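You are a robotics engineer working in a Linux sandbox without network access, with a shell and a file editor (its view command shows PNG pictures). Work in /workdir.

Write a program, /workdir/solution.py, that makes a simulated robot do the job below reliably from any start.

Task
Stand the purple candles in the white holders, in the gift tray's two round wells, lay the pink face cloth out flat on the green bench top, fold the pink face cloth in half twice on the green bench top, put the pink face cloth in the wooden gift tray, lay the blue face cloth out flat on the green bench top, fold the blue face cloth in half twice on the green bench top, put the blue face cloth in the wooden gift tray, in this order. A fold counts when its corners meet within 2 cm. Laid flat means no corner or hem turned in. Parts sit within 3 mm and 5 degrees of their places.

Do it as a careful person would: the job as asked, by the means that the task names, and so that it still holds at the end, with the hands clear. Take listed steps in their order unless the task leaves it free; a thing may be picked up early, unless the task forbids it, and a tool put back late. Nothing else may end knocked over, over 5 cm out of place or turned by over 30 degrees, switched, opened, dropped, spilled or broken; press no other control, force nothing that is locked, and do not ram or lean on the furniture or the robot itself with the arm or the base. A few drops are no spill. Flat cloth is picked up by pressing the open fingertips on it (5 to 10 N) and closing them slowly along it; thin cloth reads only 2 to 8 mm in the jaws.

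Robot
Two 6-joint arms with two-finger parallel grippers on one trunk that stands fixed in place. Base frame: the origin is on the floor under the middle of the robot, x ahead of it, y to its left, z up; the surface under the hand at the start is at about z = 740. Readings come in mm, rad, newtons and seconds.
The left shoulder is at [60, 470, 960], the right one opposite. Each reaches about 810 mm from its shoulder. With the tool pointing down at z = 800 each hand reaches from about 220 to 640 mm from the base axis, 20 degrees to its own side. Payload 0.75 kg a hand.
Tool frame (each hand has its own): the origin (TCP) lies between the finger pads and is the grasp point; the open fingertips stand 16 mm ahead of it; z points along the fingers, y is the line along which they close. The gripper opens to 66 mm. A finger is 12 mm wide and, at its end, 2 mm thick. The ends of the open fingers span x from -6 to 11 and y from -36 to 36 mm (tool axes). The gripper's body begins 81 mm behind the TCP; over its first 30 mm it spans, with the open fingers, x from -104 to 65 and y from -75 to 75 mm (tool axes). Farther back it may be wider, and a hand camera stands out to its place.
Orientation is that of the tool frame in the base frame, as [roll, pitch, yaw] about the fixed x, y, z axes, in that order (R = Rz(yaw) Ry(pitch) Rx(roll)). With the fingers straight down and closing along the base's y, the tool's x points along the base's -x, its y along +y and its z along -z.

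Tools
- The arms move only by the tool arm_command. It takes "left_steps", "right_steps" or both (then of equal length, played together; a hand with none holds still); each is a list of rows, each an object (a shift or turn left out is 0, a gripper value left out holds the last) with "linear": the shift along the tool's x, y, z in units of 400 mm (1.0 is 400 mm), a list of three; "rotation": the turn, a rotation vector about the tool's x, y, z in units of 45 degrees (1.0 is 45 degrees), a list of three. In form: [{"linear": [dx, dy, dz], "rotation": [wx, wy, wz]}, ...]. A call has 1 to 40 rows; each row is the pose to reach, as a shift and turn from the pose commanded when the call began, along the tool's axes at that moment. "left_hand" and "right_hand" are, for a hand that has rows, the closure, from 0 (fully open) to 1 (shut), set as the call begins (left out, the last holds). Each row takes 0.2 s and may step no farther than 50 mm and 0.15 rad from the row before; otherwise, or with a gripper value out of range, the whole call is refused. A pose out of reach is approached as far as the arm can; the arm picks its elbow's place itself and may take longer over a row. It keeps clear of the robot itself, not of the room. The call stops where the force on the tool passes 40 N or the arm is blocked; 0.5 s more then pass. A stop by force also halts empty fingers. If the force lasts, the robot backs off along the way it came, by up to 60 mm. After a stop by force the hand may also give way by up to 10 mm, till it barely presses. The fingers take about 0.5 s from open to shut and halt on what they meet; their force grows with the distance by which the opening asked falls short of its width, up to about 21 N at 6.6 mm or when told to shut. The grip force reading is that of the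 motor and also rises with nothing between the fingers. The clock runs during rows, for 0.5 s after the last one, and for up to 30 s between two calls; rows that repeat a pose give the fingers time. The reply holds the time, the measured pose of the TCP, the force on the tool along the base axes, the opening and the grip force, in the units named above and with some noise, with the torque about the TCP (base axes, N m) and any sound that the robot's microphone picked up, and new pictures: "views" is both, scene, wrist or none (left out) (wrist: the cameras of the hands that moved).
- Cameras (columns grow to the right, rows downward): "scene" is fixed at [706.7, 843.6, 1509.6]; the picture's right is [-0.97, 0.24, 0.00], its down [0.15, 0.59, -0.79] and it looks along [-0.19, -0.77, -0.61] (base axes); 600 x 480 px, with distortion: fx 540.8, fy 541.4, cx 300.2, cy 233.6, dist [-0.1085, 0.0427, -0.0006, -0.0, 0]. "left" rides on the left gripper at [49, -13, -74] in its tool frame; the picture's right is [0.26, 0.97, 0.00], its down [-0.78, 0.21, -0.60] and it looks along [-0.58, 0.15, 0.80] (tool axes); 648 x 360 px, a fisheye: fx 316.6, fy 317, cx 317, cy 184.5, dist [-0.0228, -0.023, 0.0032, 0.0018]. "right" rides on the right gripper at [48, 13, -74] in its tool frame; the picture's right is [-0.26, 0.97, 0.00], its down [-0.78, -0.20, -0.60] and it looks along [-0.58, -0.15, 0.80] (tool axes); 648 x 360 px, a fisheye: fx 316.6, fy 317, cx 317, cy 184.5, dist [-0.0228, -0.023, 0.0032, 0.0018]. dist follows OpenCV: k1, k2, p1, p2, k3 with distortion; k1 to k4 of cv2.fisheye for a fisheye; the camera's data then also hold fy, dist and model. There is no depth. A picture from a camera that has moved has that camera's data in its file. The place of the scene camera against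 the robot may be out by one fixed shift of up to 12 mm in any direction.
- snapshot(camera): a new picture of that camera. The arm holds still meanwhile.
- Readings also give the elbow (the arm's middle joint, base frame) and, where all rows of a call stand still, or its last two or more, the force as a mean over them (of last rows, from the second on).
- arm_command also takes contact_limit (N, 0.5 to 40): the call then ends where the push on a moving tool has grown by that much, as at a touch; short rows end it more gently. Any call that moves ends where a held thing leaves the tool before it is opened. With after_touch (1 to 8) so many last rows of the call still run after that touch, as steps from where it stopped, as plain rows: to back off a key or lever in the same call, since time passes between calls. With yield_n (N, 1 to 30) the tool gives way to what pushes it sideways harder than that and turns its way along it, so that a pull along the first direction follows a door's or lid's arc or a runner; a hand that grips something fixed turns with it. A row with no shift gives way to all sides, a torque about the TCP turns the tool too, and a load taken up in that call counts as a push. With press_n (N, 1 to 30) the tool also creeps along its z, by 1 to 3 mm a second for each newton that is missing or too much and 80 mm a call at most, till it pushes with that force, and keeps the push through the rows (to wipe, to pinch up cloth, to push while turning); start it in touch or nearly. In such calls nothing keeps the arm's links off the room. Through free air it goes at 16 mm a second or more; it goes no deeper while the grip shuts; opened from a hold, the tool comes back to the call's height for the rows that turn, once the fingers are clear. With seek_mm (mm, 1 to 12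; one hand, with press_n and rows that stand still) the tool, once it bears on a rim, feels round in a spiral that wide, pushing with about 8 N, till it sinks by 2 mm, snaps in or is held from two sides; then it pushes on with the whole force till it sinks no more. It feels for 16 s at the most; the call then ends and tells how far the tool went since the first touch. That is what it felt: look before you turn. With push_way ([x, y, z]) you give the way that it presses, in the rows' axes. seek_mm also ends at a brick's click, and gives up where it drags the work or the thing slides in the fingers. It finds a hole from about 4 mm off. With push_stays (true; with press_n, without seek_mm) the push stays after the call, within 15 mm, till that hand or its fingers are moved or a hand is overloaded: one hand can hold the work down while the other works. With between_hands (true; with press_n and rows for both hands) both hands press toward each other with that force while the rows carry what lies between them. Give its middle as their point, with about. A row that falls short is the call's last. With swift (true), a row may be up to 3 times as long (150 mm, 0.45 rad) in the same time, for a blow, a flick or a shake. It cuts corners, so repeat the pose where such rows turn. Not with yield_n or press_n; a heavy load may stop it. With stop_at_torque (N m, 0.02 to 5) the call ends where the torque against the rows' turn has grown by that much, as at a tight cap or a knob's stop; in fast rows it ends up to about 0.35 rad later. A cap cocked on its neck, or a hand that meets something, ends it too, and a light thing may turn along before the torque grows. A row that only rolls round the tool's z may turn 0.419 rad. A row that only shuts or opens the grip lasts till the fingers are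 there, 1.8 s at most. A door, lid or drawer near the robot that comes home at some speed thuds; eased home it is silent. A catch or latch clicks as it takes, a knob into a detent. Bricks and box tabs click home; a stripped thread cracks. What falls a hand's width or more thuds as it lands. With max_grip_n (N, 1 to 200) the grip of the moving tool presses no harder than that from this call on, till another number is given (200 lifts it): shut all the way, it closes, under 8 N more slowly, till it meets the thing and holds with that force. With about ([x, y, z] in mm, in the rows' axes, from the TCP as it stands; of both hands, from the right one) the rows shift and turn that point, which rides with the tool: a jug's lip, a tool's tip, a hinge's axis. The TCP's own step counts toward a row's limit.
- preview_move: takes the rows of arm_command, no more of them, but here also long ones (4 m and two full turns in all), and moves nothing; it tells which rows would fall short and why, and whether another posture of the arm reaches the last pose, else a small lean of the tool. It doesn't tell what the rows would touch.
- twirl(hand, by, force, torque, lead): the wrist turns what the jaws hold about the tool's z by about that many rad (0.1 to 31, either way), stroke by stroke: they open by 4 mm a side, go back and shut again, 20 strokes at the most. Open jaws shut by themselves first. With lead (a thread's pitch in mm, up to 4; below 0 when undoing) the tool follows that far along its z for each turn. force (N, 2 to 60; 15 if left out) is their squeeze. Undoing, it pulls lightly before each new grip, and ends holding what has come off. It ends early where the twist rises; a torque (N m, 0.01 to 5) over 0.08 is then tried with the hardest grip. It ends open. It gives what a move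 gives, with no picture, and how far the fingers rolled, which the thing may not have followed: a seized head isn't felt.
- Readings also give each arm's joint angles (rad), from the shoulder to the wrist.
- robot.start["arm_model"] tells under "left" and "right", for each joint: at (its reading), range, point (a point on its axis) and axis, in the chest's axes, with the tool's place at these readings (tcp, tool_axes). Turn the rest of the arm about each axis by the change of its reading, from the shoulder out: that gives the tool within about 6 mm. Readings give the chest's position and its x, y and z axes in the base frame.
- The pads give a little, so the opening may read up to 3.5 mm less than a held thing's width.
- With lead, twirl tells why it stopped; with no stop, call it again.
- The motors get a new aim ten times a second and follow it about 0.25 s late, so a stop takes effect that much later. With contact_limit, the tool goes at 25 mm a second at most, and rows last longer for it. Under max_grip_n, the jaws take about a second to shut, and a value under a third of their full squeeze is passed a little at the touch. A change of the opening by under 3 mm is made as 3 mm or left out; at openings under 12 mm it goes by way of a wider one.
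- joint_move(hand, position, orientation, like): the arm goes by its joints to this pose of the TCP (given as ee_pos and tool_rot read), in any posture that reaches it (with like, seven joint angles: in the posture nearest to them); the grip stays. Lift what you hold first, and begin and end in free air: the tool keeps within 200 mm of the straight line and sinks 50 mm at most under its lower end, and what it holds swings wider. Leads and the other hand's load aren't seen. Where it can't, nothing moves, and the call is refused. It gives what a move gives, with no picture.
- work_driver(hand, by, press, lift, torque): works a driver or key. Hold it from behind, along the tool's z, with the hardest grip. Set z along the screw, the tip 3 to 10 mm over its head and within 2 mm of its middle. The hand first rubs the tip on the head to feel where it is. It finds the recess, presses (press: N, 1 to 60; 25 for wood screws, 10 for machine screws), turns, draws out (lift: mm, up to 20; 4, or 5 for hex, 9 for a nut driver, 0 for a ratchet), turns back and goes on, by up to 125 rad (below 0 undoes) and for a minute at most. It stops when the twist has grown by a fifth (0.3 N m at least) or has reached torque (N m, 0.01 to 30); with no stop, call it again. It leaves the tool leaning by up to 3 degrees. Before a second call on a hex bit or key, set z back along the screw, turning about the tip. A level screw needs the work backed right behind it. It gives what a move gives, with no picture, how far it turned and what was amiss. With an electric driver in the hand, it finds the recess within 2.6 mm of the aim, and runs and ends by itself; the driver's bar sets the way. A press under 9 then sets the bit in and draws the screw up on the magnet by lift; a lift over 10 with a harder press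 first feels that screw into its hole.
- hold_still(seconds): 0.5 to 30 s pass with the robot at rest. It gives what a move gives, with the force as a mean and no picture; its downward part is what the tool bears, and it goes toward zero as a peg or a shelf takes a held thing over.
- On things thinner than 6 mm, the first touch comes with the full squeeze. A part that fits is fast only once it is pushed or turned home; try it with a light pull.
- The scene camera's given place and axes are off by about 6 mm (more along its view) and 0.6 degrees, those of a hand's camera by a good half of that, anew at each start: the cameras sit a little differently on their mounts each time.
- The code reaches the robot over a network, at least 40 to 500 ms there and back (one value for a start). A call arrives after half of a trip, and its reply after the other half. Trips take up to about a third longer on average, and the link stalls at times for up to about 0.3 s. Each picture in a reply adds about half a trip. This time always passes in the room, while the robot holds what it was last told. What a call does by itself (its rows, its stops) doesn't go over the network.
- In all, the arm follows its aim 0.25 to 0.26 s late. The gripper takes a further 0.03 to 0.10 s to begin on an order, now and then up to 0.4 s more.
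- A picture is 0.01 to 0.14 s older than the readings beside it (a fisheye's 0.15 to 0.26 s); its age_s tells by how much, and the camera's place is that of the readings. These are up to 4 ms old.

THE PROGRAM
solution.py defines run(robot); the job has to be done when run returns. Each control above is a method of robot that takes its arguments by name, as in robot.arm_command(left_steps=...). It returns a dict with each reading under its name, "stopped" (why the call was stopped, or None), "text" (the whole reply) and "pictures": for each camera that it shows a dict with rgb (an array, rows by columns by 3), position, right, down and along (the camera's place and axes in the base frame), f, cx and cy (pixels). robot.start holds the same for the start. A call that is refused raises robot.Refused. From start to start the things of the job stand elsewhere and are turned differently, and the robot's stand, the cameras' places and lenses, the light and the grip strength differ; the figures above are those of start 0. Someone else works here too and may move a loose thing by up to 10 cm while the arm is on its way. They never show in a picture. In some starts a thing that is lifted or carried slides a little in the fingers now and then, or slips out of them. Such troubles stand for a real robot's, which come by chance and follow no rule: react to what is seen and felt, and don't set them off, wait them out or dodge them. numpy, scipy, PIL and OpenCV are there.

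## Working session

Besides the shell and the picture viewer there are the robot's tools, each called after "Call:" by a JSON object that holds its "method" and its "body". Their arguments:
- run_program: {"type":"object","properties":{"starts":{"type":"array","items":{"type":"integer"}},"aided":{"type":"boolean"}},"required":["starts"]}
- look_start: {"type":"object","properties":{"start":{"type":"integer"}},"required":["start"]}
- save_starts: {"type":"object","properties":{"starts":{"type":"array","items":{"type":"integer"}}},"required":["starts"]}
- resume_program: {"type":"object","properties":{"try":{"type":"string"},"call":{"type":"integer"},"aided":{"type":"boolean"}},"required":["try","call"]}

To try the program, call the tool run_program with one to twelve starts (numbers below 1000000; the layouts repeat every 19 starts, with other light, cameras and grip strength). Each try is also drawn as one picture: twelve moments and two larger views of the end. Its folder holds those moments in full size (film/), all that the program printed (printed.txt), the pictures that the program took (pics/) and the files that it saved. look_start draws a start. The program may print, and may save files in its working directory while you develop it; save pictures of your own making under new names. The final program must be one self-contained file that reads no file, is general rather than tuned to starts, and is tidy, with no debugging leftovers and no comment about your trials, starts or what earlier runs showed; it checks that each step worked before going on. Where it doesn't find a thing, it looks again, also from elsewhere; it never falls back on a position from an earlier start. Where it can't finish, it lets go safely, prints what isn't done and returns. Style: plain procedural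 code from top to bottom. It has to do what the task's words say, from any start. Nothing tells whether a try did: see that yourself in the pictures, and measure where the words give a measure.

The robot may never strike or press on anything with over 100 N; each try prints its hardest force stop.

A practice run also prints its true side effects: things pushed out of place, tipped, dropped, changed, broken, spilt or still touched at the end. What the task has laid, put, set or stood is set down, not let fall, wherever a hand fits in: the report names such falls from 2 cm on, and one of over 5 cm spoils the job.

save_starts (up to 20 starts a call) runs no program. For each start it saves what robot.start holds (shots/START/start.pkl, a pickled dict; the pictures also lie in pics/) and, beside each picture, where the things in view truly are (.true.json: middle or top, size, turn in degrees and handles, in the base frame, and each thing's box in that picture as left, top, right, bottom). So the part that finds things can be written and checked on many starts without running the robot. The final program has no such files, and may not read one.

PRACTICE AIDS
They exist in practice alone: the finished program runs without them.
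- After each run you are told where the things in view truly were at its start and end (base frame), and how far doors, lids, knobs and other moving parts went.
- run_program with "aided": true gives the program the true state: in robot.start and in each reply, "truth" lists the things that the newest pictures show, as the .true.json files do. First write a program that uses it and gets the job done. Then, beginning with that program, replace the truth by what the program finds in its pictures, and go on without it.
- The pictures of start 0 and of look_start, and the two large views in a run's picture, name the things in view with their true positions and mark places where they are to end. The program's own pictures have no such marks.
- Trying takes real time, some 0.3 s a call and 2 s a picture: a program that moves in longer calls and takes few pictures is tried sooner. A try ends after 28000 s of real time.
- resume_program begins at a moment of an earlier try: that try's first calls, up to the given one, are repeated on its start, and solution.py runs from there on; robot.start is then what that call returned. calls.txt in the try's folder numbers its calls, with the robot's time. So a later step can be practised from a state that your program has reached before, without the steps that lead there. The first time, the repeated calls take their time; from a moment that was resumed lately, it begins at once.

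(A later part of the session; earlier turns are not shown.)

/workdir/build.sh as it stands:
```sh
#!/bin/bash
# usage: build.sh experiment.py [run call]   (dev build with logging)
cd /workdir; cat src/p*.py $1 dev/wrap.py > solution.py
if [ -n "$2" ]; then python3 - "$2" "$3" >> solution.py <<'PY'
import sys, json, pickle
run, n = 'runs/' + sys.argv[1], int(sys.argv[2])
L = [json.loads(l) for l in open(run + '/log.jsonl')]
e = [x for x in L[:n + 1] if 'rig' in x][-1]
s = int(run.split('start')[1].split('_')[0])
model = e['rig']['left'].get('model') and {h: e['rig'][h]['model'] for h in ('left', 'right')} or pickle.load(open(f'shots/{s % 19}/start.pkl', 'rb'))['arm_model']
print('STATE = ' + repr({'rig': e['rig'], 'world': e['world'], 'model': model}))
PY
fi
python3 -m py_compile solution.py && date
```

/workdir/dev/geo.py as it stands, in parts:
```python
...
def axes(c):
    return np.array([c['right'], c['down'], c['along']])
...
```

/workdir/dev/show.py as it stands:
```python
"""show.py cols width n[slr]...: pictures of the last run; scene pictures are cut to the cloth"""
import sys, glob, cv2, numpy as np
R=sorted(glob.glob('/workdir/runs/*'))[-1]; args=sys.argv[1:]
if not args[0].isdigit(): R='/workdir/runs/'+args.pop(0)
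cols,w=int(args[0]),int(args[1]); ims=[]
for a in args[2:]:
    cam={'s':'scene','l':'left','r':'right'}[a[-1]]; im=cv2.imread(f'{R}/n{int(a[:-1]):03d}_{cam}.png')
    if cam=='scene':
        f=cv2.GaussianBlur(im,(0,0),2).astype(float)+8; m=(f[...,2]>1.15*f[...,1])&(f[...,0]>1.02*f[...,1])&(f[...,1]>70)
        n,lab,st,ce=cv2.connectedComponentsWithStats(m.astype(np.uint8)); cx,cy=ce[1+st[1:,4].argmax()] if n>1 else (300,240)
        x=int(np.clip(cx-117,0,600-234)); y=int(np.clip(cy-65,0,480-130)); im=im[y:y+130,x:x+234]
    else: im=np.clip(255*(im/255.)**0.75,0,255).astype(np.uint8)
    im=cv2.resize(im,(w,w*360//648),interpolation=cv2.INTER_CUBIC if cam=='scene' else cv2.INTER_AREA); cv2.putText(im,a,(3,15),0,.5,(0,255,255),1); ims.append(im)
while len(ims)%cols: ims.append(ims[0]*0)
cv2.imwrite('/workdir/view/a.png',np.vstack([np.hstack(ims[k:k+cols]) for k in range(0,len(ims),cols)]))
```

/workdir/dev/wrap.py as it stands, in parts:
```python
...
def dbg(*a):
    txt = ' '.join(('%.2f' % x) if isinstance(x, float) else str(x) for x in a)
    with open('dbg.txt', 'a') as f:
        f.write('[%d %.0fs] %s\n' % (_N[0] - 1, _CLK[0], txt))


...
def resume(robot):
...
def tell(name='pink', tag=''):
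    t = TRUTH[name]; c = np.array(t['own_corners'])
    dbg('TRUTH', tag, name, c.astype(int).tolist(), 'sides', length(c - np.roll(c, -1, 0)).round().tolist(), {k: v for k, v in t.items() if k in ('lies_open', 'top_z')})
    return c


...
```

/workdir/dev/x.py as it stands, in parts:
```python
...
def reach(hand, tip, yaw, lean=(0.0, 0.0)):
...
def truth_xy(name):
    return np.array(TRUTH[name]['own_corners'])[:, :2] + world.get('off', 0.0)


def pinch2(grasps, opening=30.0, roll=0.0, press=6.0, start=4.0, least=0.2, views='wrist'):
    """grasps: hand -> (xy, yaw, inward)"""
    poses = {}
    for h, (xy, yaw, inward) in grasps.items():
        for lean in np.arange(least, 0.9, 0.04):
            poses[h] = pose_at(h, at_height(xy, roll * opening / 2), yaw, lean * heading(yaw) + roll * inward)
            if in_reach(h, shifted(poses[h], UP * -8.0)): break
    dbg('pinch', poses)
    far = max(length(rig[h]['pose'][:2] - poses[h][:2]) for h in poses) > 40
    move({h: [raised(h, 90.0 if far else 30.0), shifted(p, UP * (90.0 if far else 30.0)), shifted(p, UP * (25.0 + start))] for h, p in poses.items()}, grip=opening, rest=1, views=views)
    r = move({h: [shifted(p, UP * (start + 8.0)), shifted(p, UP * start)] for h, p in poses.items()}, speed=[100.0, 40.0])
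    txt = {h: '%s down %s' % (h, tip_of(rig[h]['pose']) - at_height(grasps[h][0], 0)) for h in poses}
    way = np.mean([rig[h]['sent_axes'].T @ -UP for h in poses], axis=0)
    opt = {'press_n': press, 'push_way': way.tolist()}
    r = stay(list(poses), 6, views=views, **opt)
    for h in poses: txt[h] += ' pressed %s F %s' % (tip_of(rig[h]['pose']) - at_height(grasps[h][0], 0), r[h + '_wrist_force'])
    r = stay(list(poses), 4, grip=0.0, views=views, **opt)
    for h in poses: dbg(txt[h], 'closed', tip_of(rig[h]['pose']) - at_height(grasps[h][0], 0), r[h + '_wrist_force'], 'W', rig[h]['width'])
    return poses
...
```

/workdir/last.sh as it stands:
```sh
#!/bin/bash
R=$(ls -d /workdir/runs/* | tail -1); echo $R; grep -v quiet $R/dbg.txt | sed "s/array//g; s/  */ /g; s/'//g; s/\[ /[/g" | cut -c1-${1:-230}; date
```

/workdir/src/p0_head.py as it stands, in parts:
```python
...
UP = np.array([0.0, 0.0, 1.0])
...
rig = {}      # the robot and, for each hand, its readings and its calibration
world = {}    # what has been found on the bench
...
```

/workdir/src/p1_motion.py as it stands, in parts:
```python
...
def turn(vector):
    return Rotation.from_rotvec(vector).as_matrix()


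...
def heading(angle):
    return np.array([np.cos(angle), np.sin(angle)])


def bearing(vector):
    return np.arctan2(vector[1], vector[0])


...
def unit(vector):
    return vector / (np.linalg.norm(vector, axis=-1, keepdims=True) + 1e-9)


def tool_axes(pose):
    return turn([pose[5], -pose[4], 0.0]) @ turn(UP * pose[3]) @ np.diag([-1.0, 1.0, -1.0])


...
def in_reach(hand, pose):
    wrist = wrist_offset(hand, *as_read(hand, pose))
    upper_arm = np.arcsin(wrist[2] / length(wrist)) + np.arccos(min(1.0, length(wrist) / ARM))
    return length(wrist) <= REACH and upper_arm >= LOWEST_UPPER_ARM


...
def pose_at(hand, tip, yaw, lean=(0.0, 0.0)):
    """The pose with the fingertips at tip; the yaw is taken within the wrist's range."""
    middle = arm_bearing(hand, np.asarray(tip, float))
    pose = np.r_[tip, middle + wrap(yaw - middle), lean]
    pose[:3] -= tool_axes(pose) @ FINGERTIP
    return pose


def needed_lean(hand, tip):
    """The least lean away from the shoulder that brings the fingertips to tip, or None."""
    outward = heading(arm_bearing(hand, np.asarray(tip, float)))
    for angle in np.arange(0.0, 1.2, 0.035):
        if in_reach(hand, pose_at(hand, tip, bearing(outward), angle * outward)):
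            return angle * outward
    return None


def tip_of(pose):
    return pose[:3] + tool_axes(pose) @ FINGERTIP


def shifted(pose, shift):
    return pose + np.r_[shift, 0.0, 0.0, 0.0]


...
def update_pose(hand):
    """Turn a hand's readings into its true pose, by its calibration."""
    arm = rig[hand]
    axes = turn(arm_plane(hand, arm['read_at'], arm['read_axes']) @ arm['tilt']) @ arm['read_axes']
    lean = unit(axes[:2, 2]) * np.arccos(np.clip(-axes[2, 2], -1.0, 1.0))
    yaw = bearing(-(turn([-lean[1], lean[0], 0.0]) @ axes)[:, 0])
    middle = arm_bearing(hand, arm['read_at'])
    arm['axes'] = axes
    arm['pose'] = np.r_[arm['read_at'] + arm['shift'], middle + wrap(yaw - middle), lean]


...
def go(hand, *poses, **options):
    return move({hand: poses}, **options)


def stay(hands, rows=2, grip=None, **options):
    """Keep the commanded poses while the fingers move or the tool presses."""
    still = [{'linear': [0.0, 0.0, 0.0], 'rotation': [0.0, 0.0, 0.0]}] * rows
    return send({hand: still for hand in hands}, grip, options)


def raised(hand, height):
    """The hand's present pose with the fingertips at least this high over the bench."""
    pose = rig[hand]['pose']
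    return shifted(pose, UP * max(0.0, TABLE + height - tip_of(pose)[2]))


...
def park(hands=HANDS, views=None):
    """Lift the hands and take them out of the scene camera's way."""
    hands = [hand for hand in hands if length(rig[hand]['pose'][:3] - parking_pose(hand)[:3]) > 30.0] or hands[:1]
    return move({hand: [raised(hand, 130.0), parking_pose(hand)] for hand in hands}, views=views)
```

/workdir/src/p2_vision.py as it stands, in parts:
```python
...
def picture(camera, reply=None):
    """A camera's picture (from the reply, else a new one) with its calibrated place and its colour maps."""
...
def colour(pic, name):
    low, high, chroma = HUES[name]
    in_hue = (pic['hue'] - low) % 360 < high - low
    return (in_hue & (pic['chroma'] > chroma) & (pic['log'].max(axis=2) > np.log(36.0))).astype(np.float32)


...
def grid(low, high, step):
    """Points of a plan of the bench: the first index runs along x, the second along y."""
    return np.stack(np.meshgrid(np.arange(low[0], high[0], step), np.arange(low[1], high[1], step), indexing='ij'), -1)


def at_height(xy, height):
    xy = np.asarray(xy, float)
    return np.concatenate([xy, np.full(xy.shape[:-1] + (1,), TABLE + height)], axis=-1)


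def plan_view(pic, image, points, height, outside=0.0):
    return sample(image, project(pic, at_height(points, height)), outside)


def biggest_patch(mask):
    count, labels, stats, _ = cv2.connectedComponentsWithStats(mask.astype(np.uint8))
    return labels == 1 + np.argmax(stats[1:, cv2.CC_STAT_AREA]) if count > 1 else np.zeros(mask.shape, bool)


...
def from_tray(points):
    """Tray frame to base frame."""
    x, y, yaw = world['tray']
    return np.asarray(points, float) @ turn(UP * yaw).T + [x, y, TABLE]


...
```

```bash
cd /workdir; ./last.sh; R=$(ls -d runs/* | tail -1); python3 dev/show.py 4 420 $(ls $R/n*png | xargs -n1 basename | sed 's/n0*\([0-9][0-9]*\)_\(.\).*/\1\2/' | tail -16)
```

```text
/workdir/runs/018_start2
[2 351s] TRUTH pink [[297, 304, 753], [287, 294, 759], [285, 290, 747], [292, 294, 750]] sides [15.0, 13.0, 9.0, 12.0] {top_z: 782.0, lies_open: 0.27}
[2 351s] packet [351.5 231.9] 167.00
[2 351s] False
[4 358s] [-2.4, -5.8, 3.7] [2.9 2. 4.2 0. 0. 0. ]
[5 360s] STOPPED stopped in row 4 (right hand): the force on the tool passed its limit at 40 N (the readings are from after the
[5 360s] [0.6, 0.0, -0.4] [6. -6.5 -2.5 -0. 0. -0. ]
[5 360s] TRUTH in pink [[297, 304, 753], [287, 294, 759], [285, 290, 747], [292, 294, 750]] sides [15.0, 13.0, 9.0, 12.0] {top_z: 782.0, lies_open: 0.27}
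[6 362s] [0.9, 0.9, -0.1] 7.90
[6 362s] TRUTH closed pink [[297, 302, 754], [287, 291, 759], [285, 290, 748], [292, 294, 751]] sides [16.0, 11.0, 9.0, 10.0] {top_z: 784.0, lies_open: 0.26}
[7 365s] TRUTH up pink [[311, 188, 764], [299, 189, 781], [303, 163, 749], [305, 179, 756]] sides [21.0, 41.0, 18.0, 13.0] {top_z: 897.0, lies_open: 0.14}
[7 365s] [355.3 168.1 874.7] 7.90
[8 370s] TRUTH over pink [[613, -130, 797], [614, -118, 819], [584, -130, 781], [602, -126, 787]] sides [25.0, 50.0, 19.0, 15.0] {top_z: 924.0, lies_open: 0.13}
[8 370s] [611.3 -193.4 903.8] 7.50
[9 373s] TRUTH half pink [[615, -128, 748], [639, -107, 747], [581, -127, 753], [602, -127, 757]] sides [32.0, 62.0, 21.0, 16.0] {top_z: 833.0, lies_open: 0.19}
[10 374s] SHORT right row 3 (row 3: joint 6 at its end (1 is at the shoulder); short by 8.0 mm and 0.0 rad)
[10 374s] TRUTH down pink [[616, -128, 748], [639, -107, 747], [581, -127, 751], [602, -128, 749]] sides [31.0, 61.0, 21.0, 14.0] {top_z: 803.0, lies_open: 0.21}
[10 374s] [590.6 -190.1 782.7] 7.50
[12 377s] SHORT right row 1 (row 1: joint 6 at its end (1 is at the shoulder); short by 5.0 mm and 0.017 rad)
[12 377s] TRUTH let go pink [[616, -128, 748], [641, -107, 748], [581, -127, 752], [602, -127, 751]] sides [33.0, 63.0, 21.0, 14.0] {top_z: 797.0, lies_open: 0.23}
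[13 383s] TRUTH packed pink [[616, -128, 748], [648, -109, 752], [581, -126, 750], [602, -127, 750]] sides [37.0, 69.0, 21.0, 14.0] {top_z: 793.0, lies_open: 0.23}
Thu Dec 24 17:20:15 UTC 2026
```

View /workdir/view/a.png

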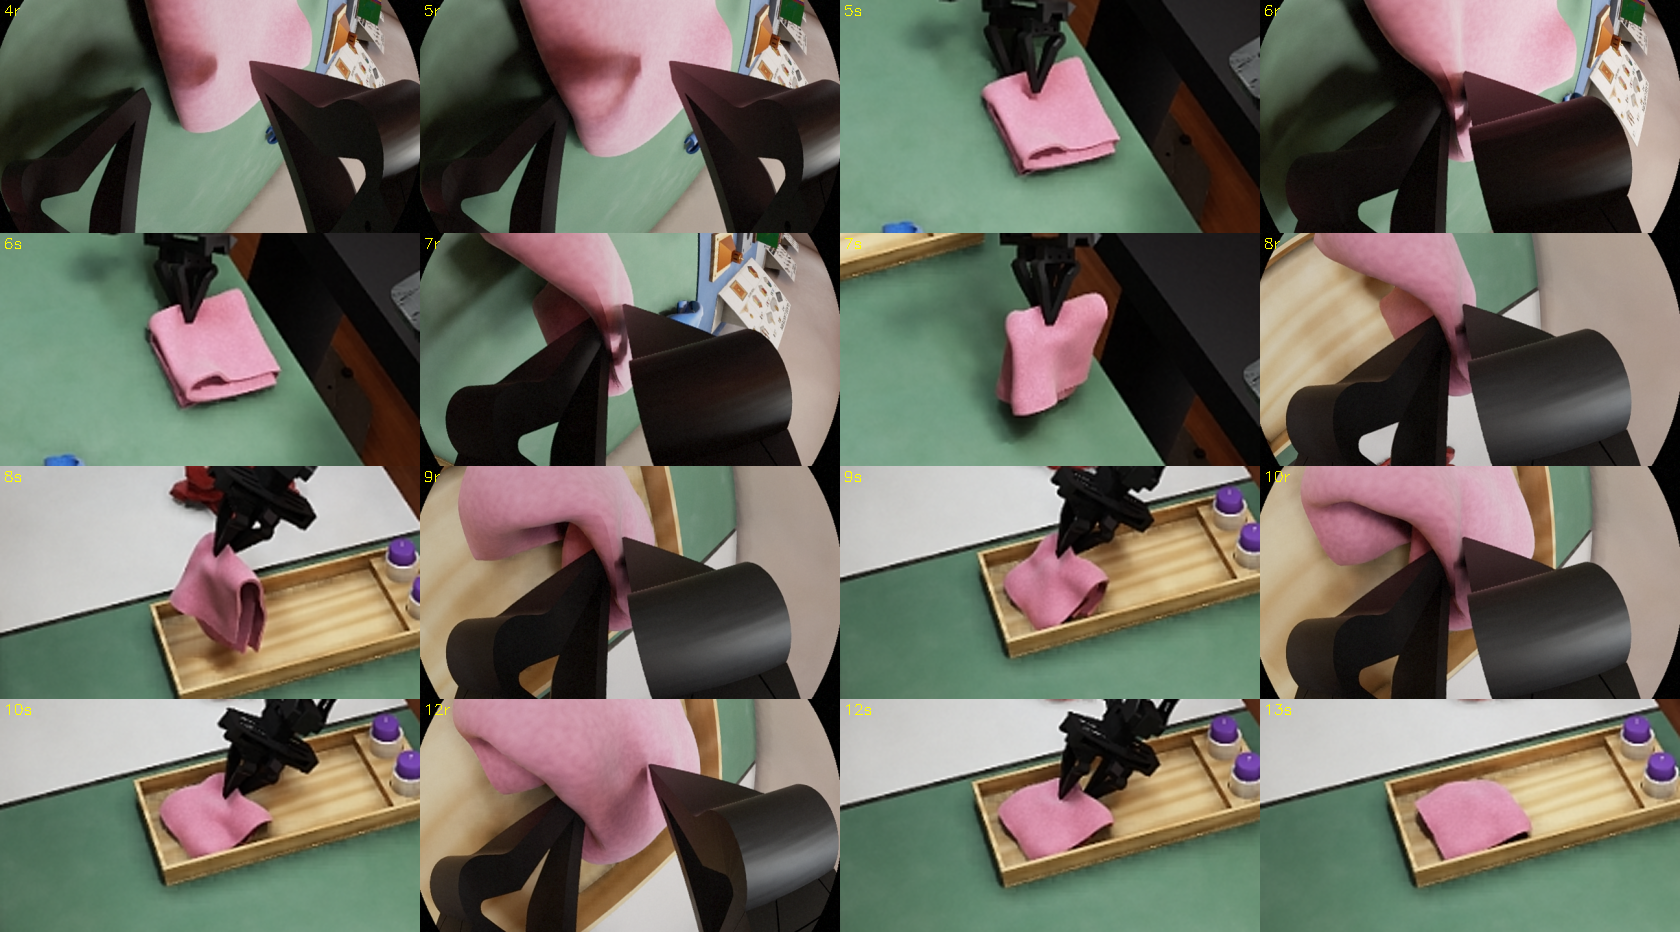

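```bash
cd /workdir; cat dev/c0.py > dev/x.py; cat >> dev/x.py <<'EOF'
def run(robot):
    resume(robot)
    pic = picture('scene', park(views='scene')); tell()
    pts = grid((250, 100), (480, 350), 1.0)
    m = biggest_patch(plan_view(pic, colour(pic, 'pink'), pts, 15.0) > 0.5)
    mid = pts[m].mean(axis=0); y = np.percentile(pts[m][:, 1], 2)
    n = np.array([0.0, 1.0]); roll, w = 0.7, 56.0
    def scoop(d, z):
        tip = at_height(np.array([mid[0], y]) + (d + w / 2 * np.cos(roll)) * n, z + w / 2 * np.sin(roll))
        return pose_at('right', tip, 0.0, roll * n + [0.3, 0.0])
    dbg(in_reach('right', scoop(5, 0)))
    go('right', raised('right', 130), scoop(-15, 110), scoop(-15, 25), grip=w, rest=1)
    r = go('right', scoop(-15, 8), scoop(0, 5), speed=[80.0, 40.0]); dbg(r['right_wrist_force'], rig['right']['pose'] - scoop(0, 0))
    r = stay(['right'], 5, press_n=4.0, push_way=(rig['right']['sent_axes'].T @ -UP).tolist(), views='wrist'); dbg(r['right_wrist_force'], rig['right']['pose'] - scoop(0, 0))
    r = stay(['right'], 4, grip=0.0, views='wrist'); dbg(r['right_wrist_force'], rig['right']['width']); tell(tag='closed')
    p = rig['right']['pose']
    go('right', shifted(p, [0, -10, 40]), shifted(p, [0, -50, 135]), speed=100.0, rest=1, views='both'); tell(tag='up'); dbg(tip_of(rig['right']['pose']), rig['right']['width'])
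    yaw = world['tray'][2]
    put = lambda y, z, r: reach('right', from_tray([112.0, y, z]), yaw, r * heading(yaw + np.pi / 2))
    go('right', put(140, 160, 0.6), put(140, 140, 0.6), rest=2, views='both'); tell(tag='over'); dbg(tip_of(rig['right']['pose']), rig['right']['pose'])
    go('right', put(90, 115, 0.6), put(30, 75, 0.5), speed=80.0, rest=1, views='both'); tell(tag='half')
    go('right', put(-30, 45, 0.45), put(-58, 32, 0.4), speed=80.0, rest=1, views='both'); tell(tag='down'); dbg(tip_of(rig['right']['pose']), rig['right']['width'])
    go('right', put(-54, 22, 0.4), speed=50.0)
    stay(['right'], 2, grip=30.0, views='both'); tell(tag='open')
    go('right', put(-62, 45, 0.4), put(-70, 90, 0.4), speed=80.0, rest=1, views='both'); tell(tag='let go')
    park(views='scene'); tell(tag='packed')
EOF
./build.sh dev/x.py 017_start2 19
```

```text
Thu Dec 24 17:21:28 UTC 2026
```

Call:
{"method": "resume_program", "body": {"try": "017_start2", "call": 175, "aided": true}}

```text
start 2: the program ran to its end; ended at 383 s after 14 calls; force stops 0; side effects: none; picture: runs/019_start2/film.png
truly, at the start (base frame, mm): white votive holder middle [308.0, 42.0, 764.0], turned 18.0 degrees; purple votive candle middle [405.0, 85.0, 774.0], turned -106.0 degrees; white votive holder middle [488.0, 143.0, 764.0], turned 86.0 degrees; purple votive candle middle [314.0, 142.0, 774.0], turned -60.0 degrees; pink face cloth middle [415.0, 354.0, 757.0], its own corners [[428.0, 440.0, 743.0], [383.0, 326.0, 743.0], [424.0, 343.0, 773.0], [509.0, 442.0, 743.0]], 39% lying open; green bench top top [599.0, 95.0, 740.0], turned -90.0 degrees; wooden gift tray top [526.0, -190.0, 745.0], turned -90.0 degrees; blue face cloth middle [601.0,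 400.0, 767.0], its own corners [[591.0, 471.0, 743.0], [598.0, 367.0, 743.0], [560.0, 294.0, 743.0], [654.0, 396.0, 772.0]], 20% lying open; wooden gift tray middle [494.0, -190.0, 757.0], turned -90.0 degrees
truly, at the end (base frame, mm): white votive holder middle [332.0, -229.0, 769.0], turned -47.0 degrees; purple votive candle middle [333.0, -229.0, 785.0], turned -171.0 degrees; white votive holder middle [333.0, -145.0, 769.0], turned 5.0 degrees; purple votive candle middle [332.0, -146.0, 785.0], turned -128.0 degrees; pink face cloth middle [596.0, -218.0, 760.0], its own corners [[545.0, -156.0, 759.0], [533.0, -167.0, 763.0], [518.0, -172.0, 754.0], [530.0, -163.0, 758.0]], 27% lying open; green bench top top [599.0, 95.0, 740.0], turned -90.0 degrees; wooden gift tray top [529.0, -193.0, 745.0], turned -91.0 degrees; blue face cloth middle [601.0, 400.0, 767.0], its own corners [[591.0, 471.0, 743.0], [598.0, 367.0, 743.0], [560.0, 294.0, 743.0], [654.0, 396.0, 772.0]], 20% lying open; lantern knob middle [359.0, 590.0, 754.0], turned 90.0 degrees; cream pillar candle middle [359.0, 665.0, 778.0], turned -90.0 degrees; red t-shirt middle [505.0, -538.0, 771.0], its own corners (two of the hem, then the upper outer ends) [[434.0, -540.0, 741.0], [496.0, -539.0, 742.0], [534.0, -634.0, 741.0], [447.0, -458.0, 746.0]], the middle of its top edge [588.0, -536.0, 743.0], 19% lying open; lantern roof middle [519.0, 655.0, 776.0], turned -90.0 degrees; wooden gift tray middle [497.0, -192.0, 757.0], turned -91.0 degrees
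real 117 s
```

```bash
cd /workdir; ./last.sh; R=$(ls -d runs/* | tail -1); python3 dev/show.py 4 400 $(ls $R/n*png | xargs -n1 basename | sed 's/n0*\([0-9][0-9]*\)_\(.\).*/\1\2/' | tail -15 | grep -v -E "^(7|8|13)r")
```

```text
/workdir/runs/019_start2
[2 351s] TRUTH pink [[297, 304, 753], [287, 294, 759], [285, 290, 747], [292, 294, 750]] sides [15.0, 13.0, 9.0, 12.0] {top_z: 782.0, lies_open: 0.27}
[2 351s] True
[4 358s] [-9.0, -18.8, 3.1] [5.3 -1.4 7. -0. 0. 0. ]
[5 359s] [-8.1, -17.7, 10.1] [5.6 -0.4 -1.9 -0. 0. 0. ]
[6 362s] [-1.2, -3.8, 1.9] 7.90
[6 362s] TRUTH closed pink [[297, 300, 754], [286, 289, 759], [285, 290, 748], [291, 294, 751]] sides [16.0, 11.0, 8.0, 9.0] {top_z: 783.0, lies_open: 0.25}
[7 365s] TRUTH up pink [[312, 159, 768], [303, 161, 784], [300, 118, 755], [297, 144, 762]] sides [18.0, 52.0, 27.0, 22.0] {top_z: 901.0, lies_open: 0.14}
[7 365s] [354.8 137.4 879.1] 7.90
[8 368s] TRUTH over pink [[579, -41, 777], [570, -39, 793], [587, -91, 759], [578, -68, 766]] sides [18.0, 64.0, 26.0, 29.0] {top_z: 908.0, lies_open: 0.14}
[8 368s] [616.9 -53.9 887. ] [616.1 -65.7 898.2 -0. 0.3 0.8]
[9 371s] TRUTH half pink [[549, -71, 779], [536, -83, 788], [523, -80, 779], [534, -75, 778]] sides [20.0, 16.0, 12.0, 16.0] {top_z: 839.0, lies_open: 0.24}
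[10 374s] TRUTH down pink [[547, -154, 759], [535, -166, 763], [520, -171, 754], [532, -162, 758]] sides [17.0, 18.0, 16.0, 17.0] {top_z: 798.0, lies_open: 0.25}
[10 374s] [612.2 -252.1 771.9] 7.80
[12 377s] TRUTH open pink [[546, -152, 759], [534, -163, 763], [519, -169, 754], [531, -160, 758]] sides [17.0, 18.0, 16.0, 17.0] {top_z: 794.0, lies_open: 0.26}
[13 380s] TRUTH let go pink [[545, -156, 759], [533, -167, 763], [518, -172, 754], [530, -163, 758]] sides [17.0, 18.0, 16.0, 17.0] {top_z: 792.0, lies_open: 0.27}
[14 383s] TRUTH packed pink [[545, -156, 759], [533, -167, 763], [518, -172, 754], [530, -163, 758]] sides [17.0, 18.0, 16.0, 17.0] {top_z: 792.0, lies_open: 0.27}
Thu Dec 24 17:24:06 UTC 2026
```

View /workdir/view/a.png

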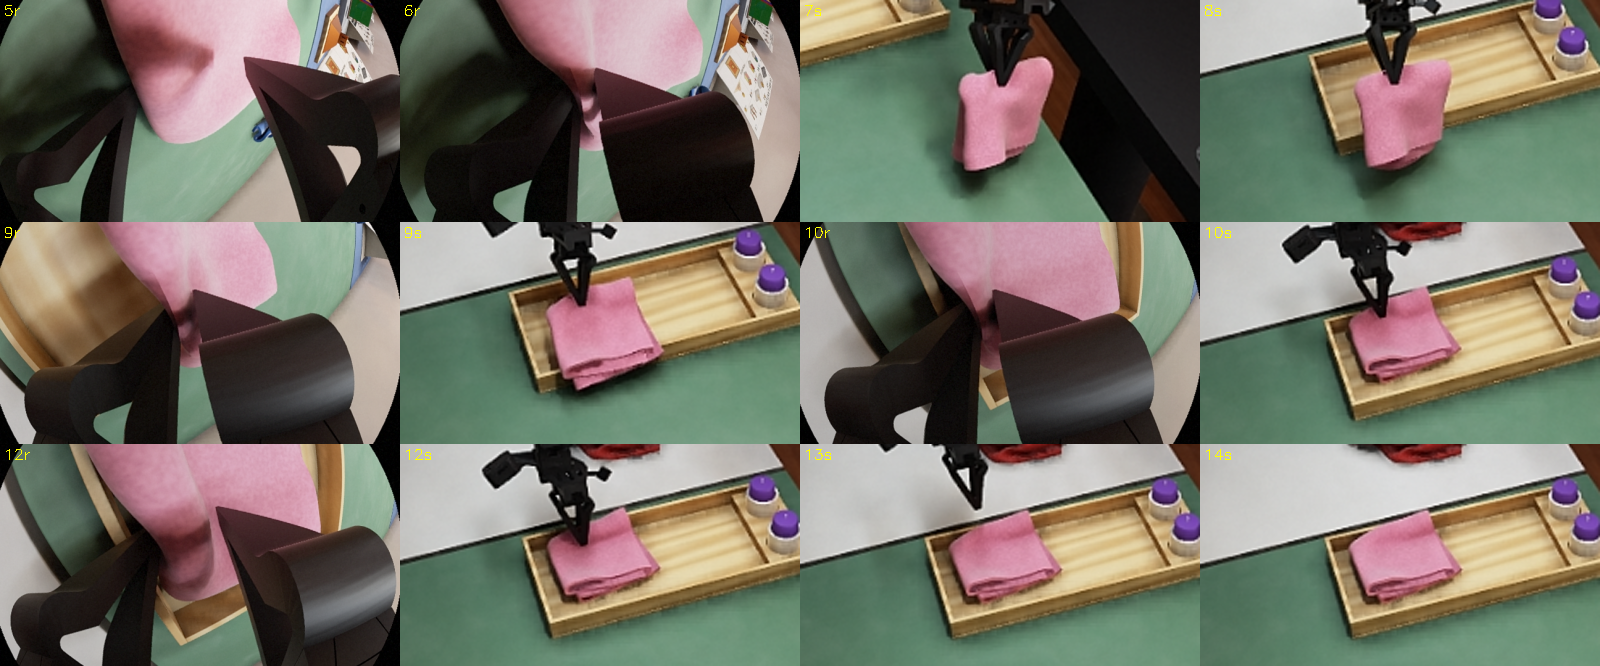

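```bash
cd /workdir; python3 - <<'EOF'
p='src/p1_motion.py'; s=open(p).read()
s=s.replace('''def tool_axes(pose):
    return turn([pose[5], -pose[4], 0.0]) @ turn(UP * pose[3]) @ np.diag([-1.0, 1.0, -1.0])
''','''def leaning(lean):
    return turn([lean[1], -lean[0], 0.0])


def tool_axes(pose):
    return leaning(pose[4:]) @ turn(UP * pose[3]) @ np.diag([-1.0, 1.0, -1.0])


def yaw_and_lean(axes):
    lean = unit(axes[:2, 2]) * np.arccos(np.clip(-axes[2, 2], -1.0, 1.0))
    return bearing(-(leaning(-lean) @ axes)[:, 0]), lean
''')
s=s.replace('''    lean = unit(axes[:2, 2]) * np.arccos(np.clip(-axes[2, 2], -1.0, 1.0))
    yaw = bearing(-(turn([-lean[1], lean[0], 0.0]) @ axes)[:, 0])
''','''    yaw, lean = yaw_and_lean(axes)
''')
s=s.replace('''def needed_lean(''','''def rolled_pose(hand, tip, yaw, lean, roll):
    """A pose that leans forward about the closing line, and is then rolled (a lean vector) as a whole."""
    return pose_at(hand, tip, *yaw_and_lean(leaning(roll) @ tool_axes(np.r_[tip, yaw, lean * heading(yaw)])))


def needed_lean(''')
open(p,'w').write(s)
s=open('dev/c0.py').read()
s=s.replace("pose_at(h, at_height(xy, roll * opening / 2), yaw, lean * heading(yaw) + roll * inward)","rolled_pose(h, at_height(xy, np.sin(roll) * opening / 2), yaw, lean, roll * inward)")
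open('dev/c0.py','w').write(s)
EOF
cat dev/c0.py > dev/x.py; cat >> dev/x.py <<'EOF'
def run(robot):
    resume(robot)
    park(views='scene'); tell()
    c = truth_xy('pink')
    a, b = (c[2] + c[3]) / 2, (c[0] + c[1]) / 2
    h = unit(a - b); n = np.array([h[1], -h[0]])
    g2 = a + 55 * n - 5 * h
    pinch2({'left': (g2, bearing(n), -h)}, opening=36.0, roll=0.25, least=0.3)
    h = np.array([0.0, 1.0]); n = np.array([1.0, 0.0])
    at = lambda xy, z, roll: rolled_pose('left', at_height(xy, z), 0.0, 0.3, roll * h)
    g2 = np.array([370.0, 345.0])
    go('left', shifted(rig['left']['pose'], [0, 10, 15]), at(g2, 25, 0.0), speed=120.0, rest=1, views='both'); tell(tag='dragged')
    def goal2():
        c = truth_xy('pink')
        return (c[0] + c[1]) / 2 + 55 * n + 12 * h
    t2 = goal2()
    at2 = lambda k, z, roll: at(g2 + k * (t2 - g2), z, roll)
    go('left', at2(0.06, 45, 0.0), at2(0.25, 85, 0.1), at2(0.5, 100, 0.4), speed=120.0, rest=1, views='both'); tell(tag='apex')
    go('left', at2(0.68, 88, 0.7), at2(0.8, 66, 0.75), speed=120.0, rest=1, views='both'); tell(tag='near')
    t2 = goal2()
    go('left', at2(0.96, 40, 0.75), at2(1.0, 26, 0.75), speed=60.0, rest=1, views='both'); tell(tag='down'); dbg(tip_of(rig['left']['pose']))
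    stay(['left'], 2, grip=24.0)
    go('left', at2(1.05, 40, 0.7), at2(1.08, 80, 0.5), speed=80.0, views='both', rest=1); tell(tag='let go')
    park(views='scene'); tell(tag='fold 2')
    c = truth_xy('pink').mean(axis=0)
    pinch2({'right': (c + 50 * n + 9 * h, 0.0, h)}, opening=44.0, roll=0.55, least=0.0); tell(tag='closed')
    p = rig['right']['pose']
    go('right', shifted(p, [0, -5, 40]), shifted(p, [0, -30, 135]), speed=100.0, rest=1, views='both'); tell(tag='up'); dbg(tip_of(rig['right']['pose']), rig['right']['width'])
    yaw = world['tray'][2]
    put = lambda y, z, r: rolled_pose('right', from_tray([100.0, y, z]), yaw, 0.0, r * heading(yaw + np.pi / 2))
    for r in (0.6, 0.8, 1.0): dbg(r, in_reach('right', put(120, 150, r)), in_reach('right', put(-45, 25, r)))
    put = lambda y, z, r: rolled_pose('right', from_tray([-50.0, y, z]), yaw, 0.0, r * heading(yaw + np.pi / 2))
    go('right', put(125, 160, 0.55), put(125, 140, 0.55), rest=2, views='both'); tell(tag='over'); dbg(tip_of(rig['right']['pose']), rig['right']['pose'])
    go('right', put(80, 115, 0.55), put(25, 75, 0.55), speed=80.0, rest=1, views='both'); tell(tag='half')
    go('right', put(-25, 45, 0.5), put(-46, 22, 0.45), speed=80.0, rest=1, views='both'); tell(tag='down'); dbg(tip_of(rig['right']['pose']), rig['right']['width'])
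    stay(['right'], 2, grip=28.0, views='both'); tell(tag='open')
    go('right', put(-60, 42, 0.45), put(-70, 90, 0.4), speed=80.0, rest=1, views='both'); tell(tag='let go')
    park(views='scene'); tell(tag='packed')
EOF
./build.sh dev/x.py 016_start2 11
```

```text
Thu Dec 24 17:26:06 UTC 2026
```

Call:
{"method": "resume_program", "body": {"try": "016_start2", "call": 156, "aided": true}}

```text
start 2: the program ran to its end; ended at 373 s after 24 calls; force stops 0; side effects: none; picture: runs/020_start2/film.png
truly, at the start (base frame, mm): white votive holder middle [308.0, 42.0, 764.0], turned 18.0 degrees; purple votive candle middle [405.0, 85.0, 774.0], turned -106.0 degrees; white votive holder middle [488.0, 143.0, 764.0], turned 86.0 degrees; purple votive candle middle [314.0, 142.0, 774.0], turned -60.0 degrees; pink face cloth middle [415.0, 354.0, 757.0], its own corners [[428.0, 440.0, 743.0], [383.0, 326.0, 743.0], [424.0, 343.0, 773.0], [509.0, 442.0, 743.0]], 39% lying open; green bench top top [599.0, 95.0, 740.0], turned -90.0 degrees; wooden gift tray top [526.0, -190.0, 745.0], turned -90.0 degrees; blue face cloth middle [601.0, 400.0, 767.0], its own corners [[591.0, 471.0, 743.0], [598.0, 367.0, 743.0], [560.0, 294.0, 743.0], [654.0, 396.0, 772.0]], 20% lying open; wooden gift tray middle [494.0, -190.0, 757.0], turned -90.0 degrees
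truly, at the end (base frame, mm): white votive holder middle [334.0, -229.0, 769.0], turned -47.0 degrees; purple votive candle middle [335.0, -229.0, 785.0], turned -170.0 degrees; white votive holder middle [333.0, -145.0, 769.0], turned 6.0 degrees; purple votive candle middle [333.0, -146.0, 785.0], turned -127.0 degrees; pink face cloth middle [443.0, -118.0, 761.0], its own corners [[366.0, -42.0, 743.0], [435.0, 42.0, 746.0], [366.0, -191.0, 767.0], [418.0, -270.0, 748.0]], 46% lying open; green bench top top [599.0, 95.0, 740.0], turned -90.0 degrees; wooden gift tray top [530.0, -190.0, 745.0], turned -90.0 degrees; blue face cloth middle [601.0, 400.0, 767.0], its own corners [[591.0, 471.0, 743.0], [598.0, 367.0, 743.0], [560.0, 294.0, 743.0], [654.0, 396.0, 772.0]], 20% lying open; lantern knob middle [359.0, 590.0, 754.0], turned 90.0 degrees; cream pillar candle middle [359.0, 665.0, 778.0], turned -90.0 degrees; red t-shirt middle [505.0, -538.0, 771.0], its own corners (two of the hem, then the upper outer ends) [[434.0, -540.0, 741.0], [496.0, -539.0, 742.0], [534.0, -634.0, 741.0], [447.0, -458.0, 746.0]], the middle of its top edge [588.0, -536.0, 743.0], 19% lying open; brass candle cup middle [359.0, 745.0, 756.0], turned -90.0 degrees; wooden gift tray middle [498.0, -189.0, 757.0], turned -90.0 degrees; lantern roof middle [519.0, 655.0, 776.0], turned -90.0 degrees
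real 188 s
```

```bash
cd /workdir; ./last.sh; R=$(ls -d runs/* | tail -1); python3 dev/show.py 4 400 7l 8l 9l 10l 12l 13s 14r 16r 17r 18r 18s 19s 20s 21r 21s 22s 23r 24s
```

```text
/workdir/runs/020_start2
[2 313s] TRUTH pink [[311, -68, 754], [303, -72, 746], [293, 184, 751], [298, 182, 756]] sides [12.0, 256.0, 7.0, 250.0] {top_z: 759.0, lies_open: 0.52}
[2 313s] pinch {left: ([348.6, 184.4, 760.1, 0.1, 0.3, -0.2])}
[6 322s] left down [1.1 0.3 8.7] pressed [0.9 0.6 5.6] F [0.8, 0.1, 1.6] closed [1.7 -0.6 5.8] [-2.6, 3.2, 6.6] W 4.70
[7 325s] TRUTH dragged pink [[299, 113, 754], [290, 111, 746], [310, 357, 767], [314, 351, 774]] sides [12.0, 248.0, 10.0, 239.0] {top_z: 774.0, lies_open: 0.5}
[8 328s] TRUTH apex pink [[299, 114, 754], [290, 111, 746], [289, 250, 759], [307, 221, 834]] sides [12.0, 140.0, 82.0, 134.0] {top_z: 841.0, lies_open: 0.39}
[9 330s] TRUTH near pink [[299, 114, 754], [290, 111, 746], [282, 224, 743], [304, 154, 794]] sides [12.0, 113.0, 89.0, 57.0] {top_z: 821.0, lies_open: 0.35}
[10 332s] TRUTH down pink [[298, 113, 751], [290, 111, 746], [276, 203, 743], [296, 121, 760]] sides [10.0, 93.0, 86.0, 12.0] {top_z: 796.0, lies_open: 0.32}
[10 332s] [351.7 124.3 765.4]
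[12 337s] TRUTH let go pink [[298, 113, 751], [290, 111, 746], [276, 203, 743], [297, 121, 756]] sides [10.0, 93.0, 86.0, 9.0] {top_z: 795.0, lies_open: 0.32}
[13 340s] TRUTH fold 2 pink [[298, 113, 751], [290, 111, 746], [276, 203, 743], [297, 121, 756]] sides [10.0, 93.0, 86.0, 9.0] {top_z: 795.0, lies_open: 0.32}
[13 340s] pinch {right: ([343.2, 137.6, 765.1, 0. , 0. , 0.5])}
[17 355s] right down [4.4 -0. 18.1] pressed [5.4 2.9 16.2] F [-8.7, -16.2, 9.4] closed [6.5 5.6 6.3] [-8.4, -16.1, 9.4] W 5.20
[17 355s] TRUTH closed pink [[305, 131, 756], [296, 127, 747], [276, 210, 743], [307, 134, 761]] sides [13.0, 85.0, 84.0, 6.0] {top_z: 786.0, lies_open: 0.3}
[18 357s] TRUTH up pink [[295, 124, 753], [286, 122, 746], [267, 124, 804], [302, 98, 845]] sides [12.0, 61.0, 60.0, 96.0] {top_z: 880.0, lies_open: 0.24}
[18 357s] [341.6 116. 862.9] 3.00
[18 357s] 0.60 False True
[18 357s] 0.80 False True
[18 357s] 1.00 False True
[19 360s] TRUTH over pink [[364, 25, 743], [384, 102, 747], [375, -75, 831], [417, -86, 870]] sides [80.0, 196.0, 58.0, 177.0] {top_z: 903.0, lies_open: 0.27}
[19 360s] [453.7 -66.8 888.2] [456.5 -75.5 901.7 -0. 0. 0.6]
[20 363s] TRUTH half pink [[375, 28, 743], [421, 100, 748], [368, -124, 779], [417, -187, 796]] sides [86.0, 232.0, 82.0, 225.0] {top_z: 833.0, lies_open: 0.4}
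[21 366s] TRUTH down pink [[366, -42, 743], [435, 42, 747], [365, -191, 767], [415, -266, 748]] sides [109.0, 244.0, 92.0, 229.0] {top_z: 790.0, lies_open: 0.44}
[21 366s] [449.2 -237. 763. ] 3.00
[22 368s] TRUTH open pink [[366, -42, 743], [435, 42, 746], [366, -191, 767], [419, -269, 748]] sides [109.0, 244.0, 96.0, 233.0] {top_z: 786.0, lies_open: 0.46}
[23 370s] TRUTH let go pink [[366, -42, 743], [435, 42, 746], [366, -191, 767], [418, -270, 748]] sides [109.0, 244.0, 96.0, 234.0] {top_z: 785.0, lies_open: 0.46}
[24 373s] TRUTH packed pink [[366, -42, 743], [435, 42, 746], [366, -191, 767], [418, -270, 748]] sides [109.0, 244.0, 96.0, 234.0] {top_z: 785.0, lies_open: 0.46}
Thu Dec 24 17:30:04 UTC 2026
```

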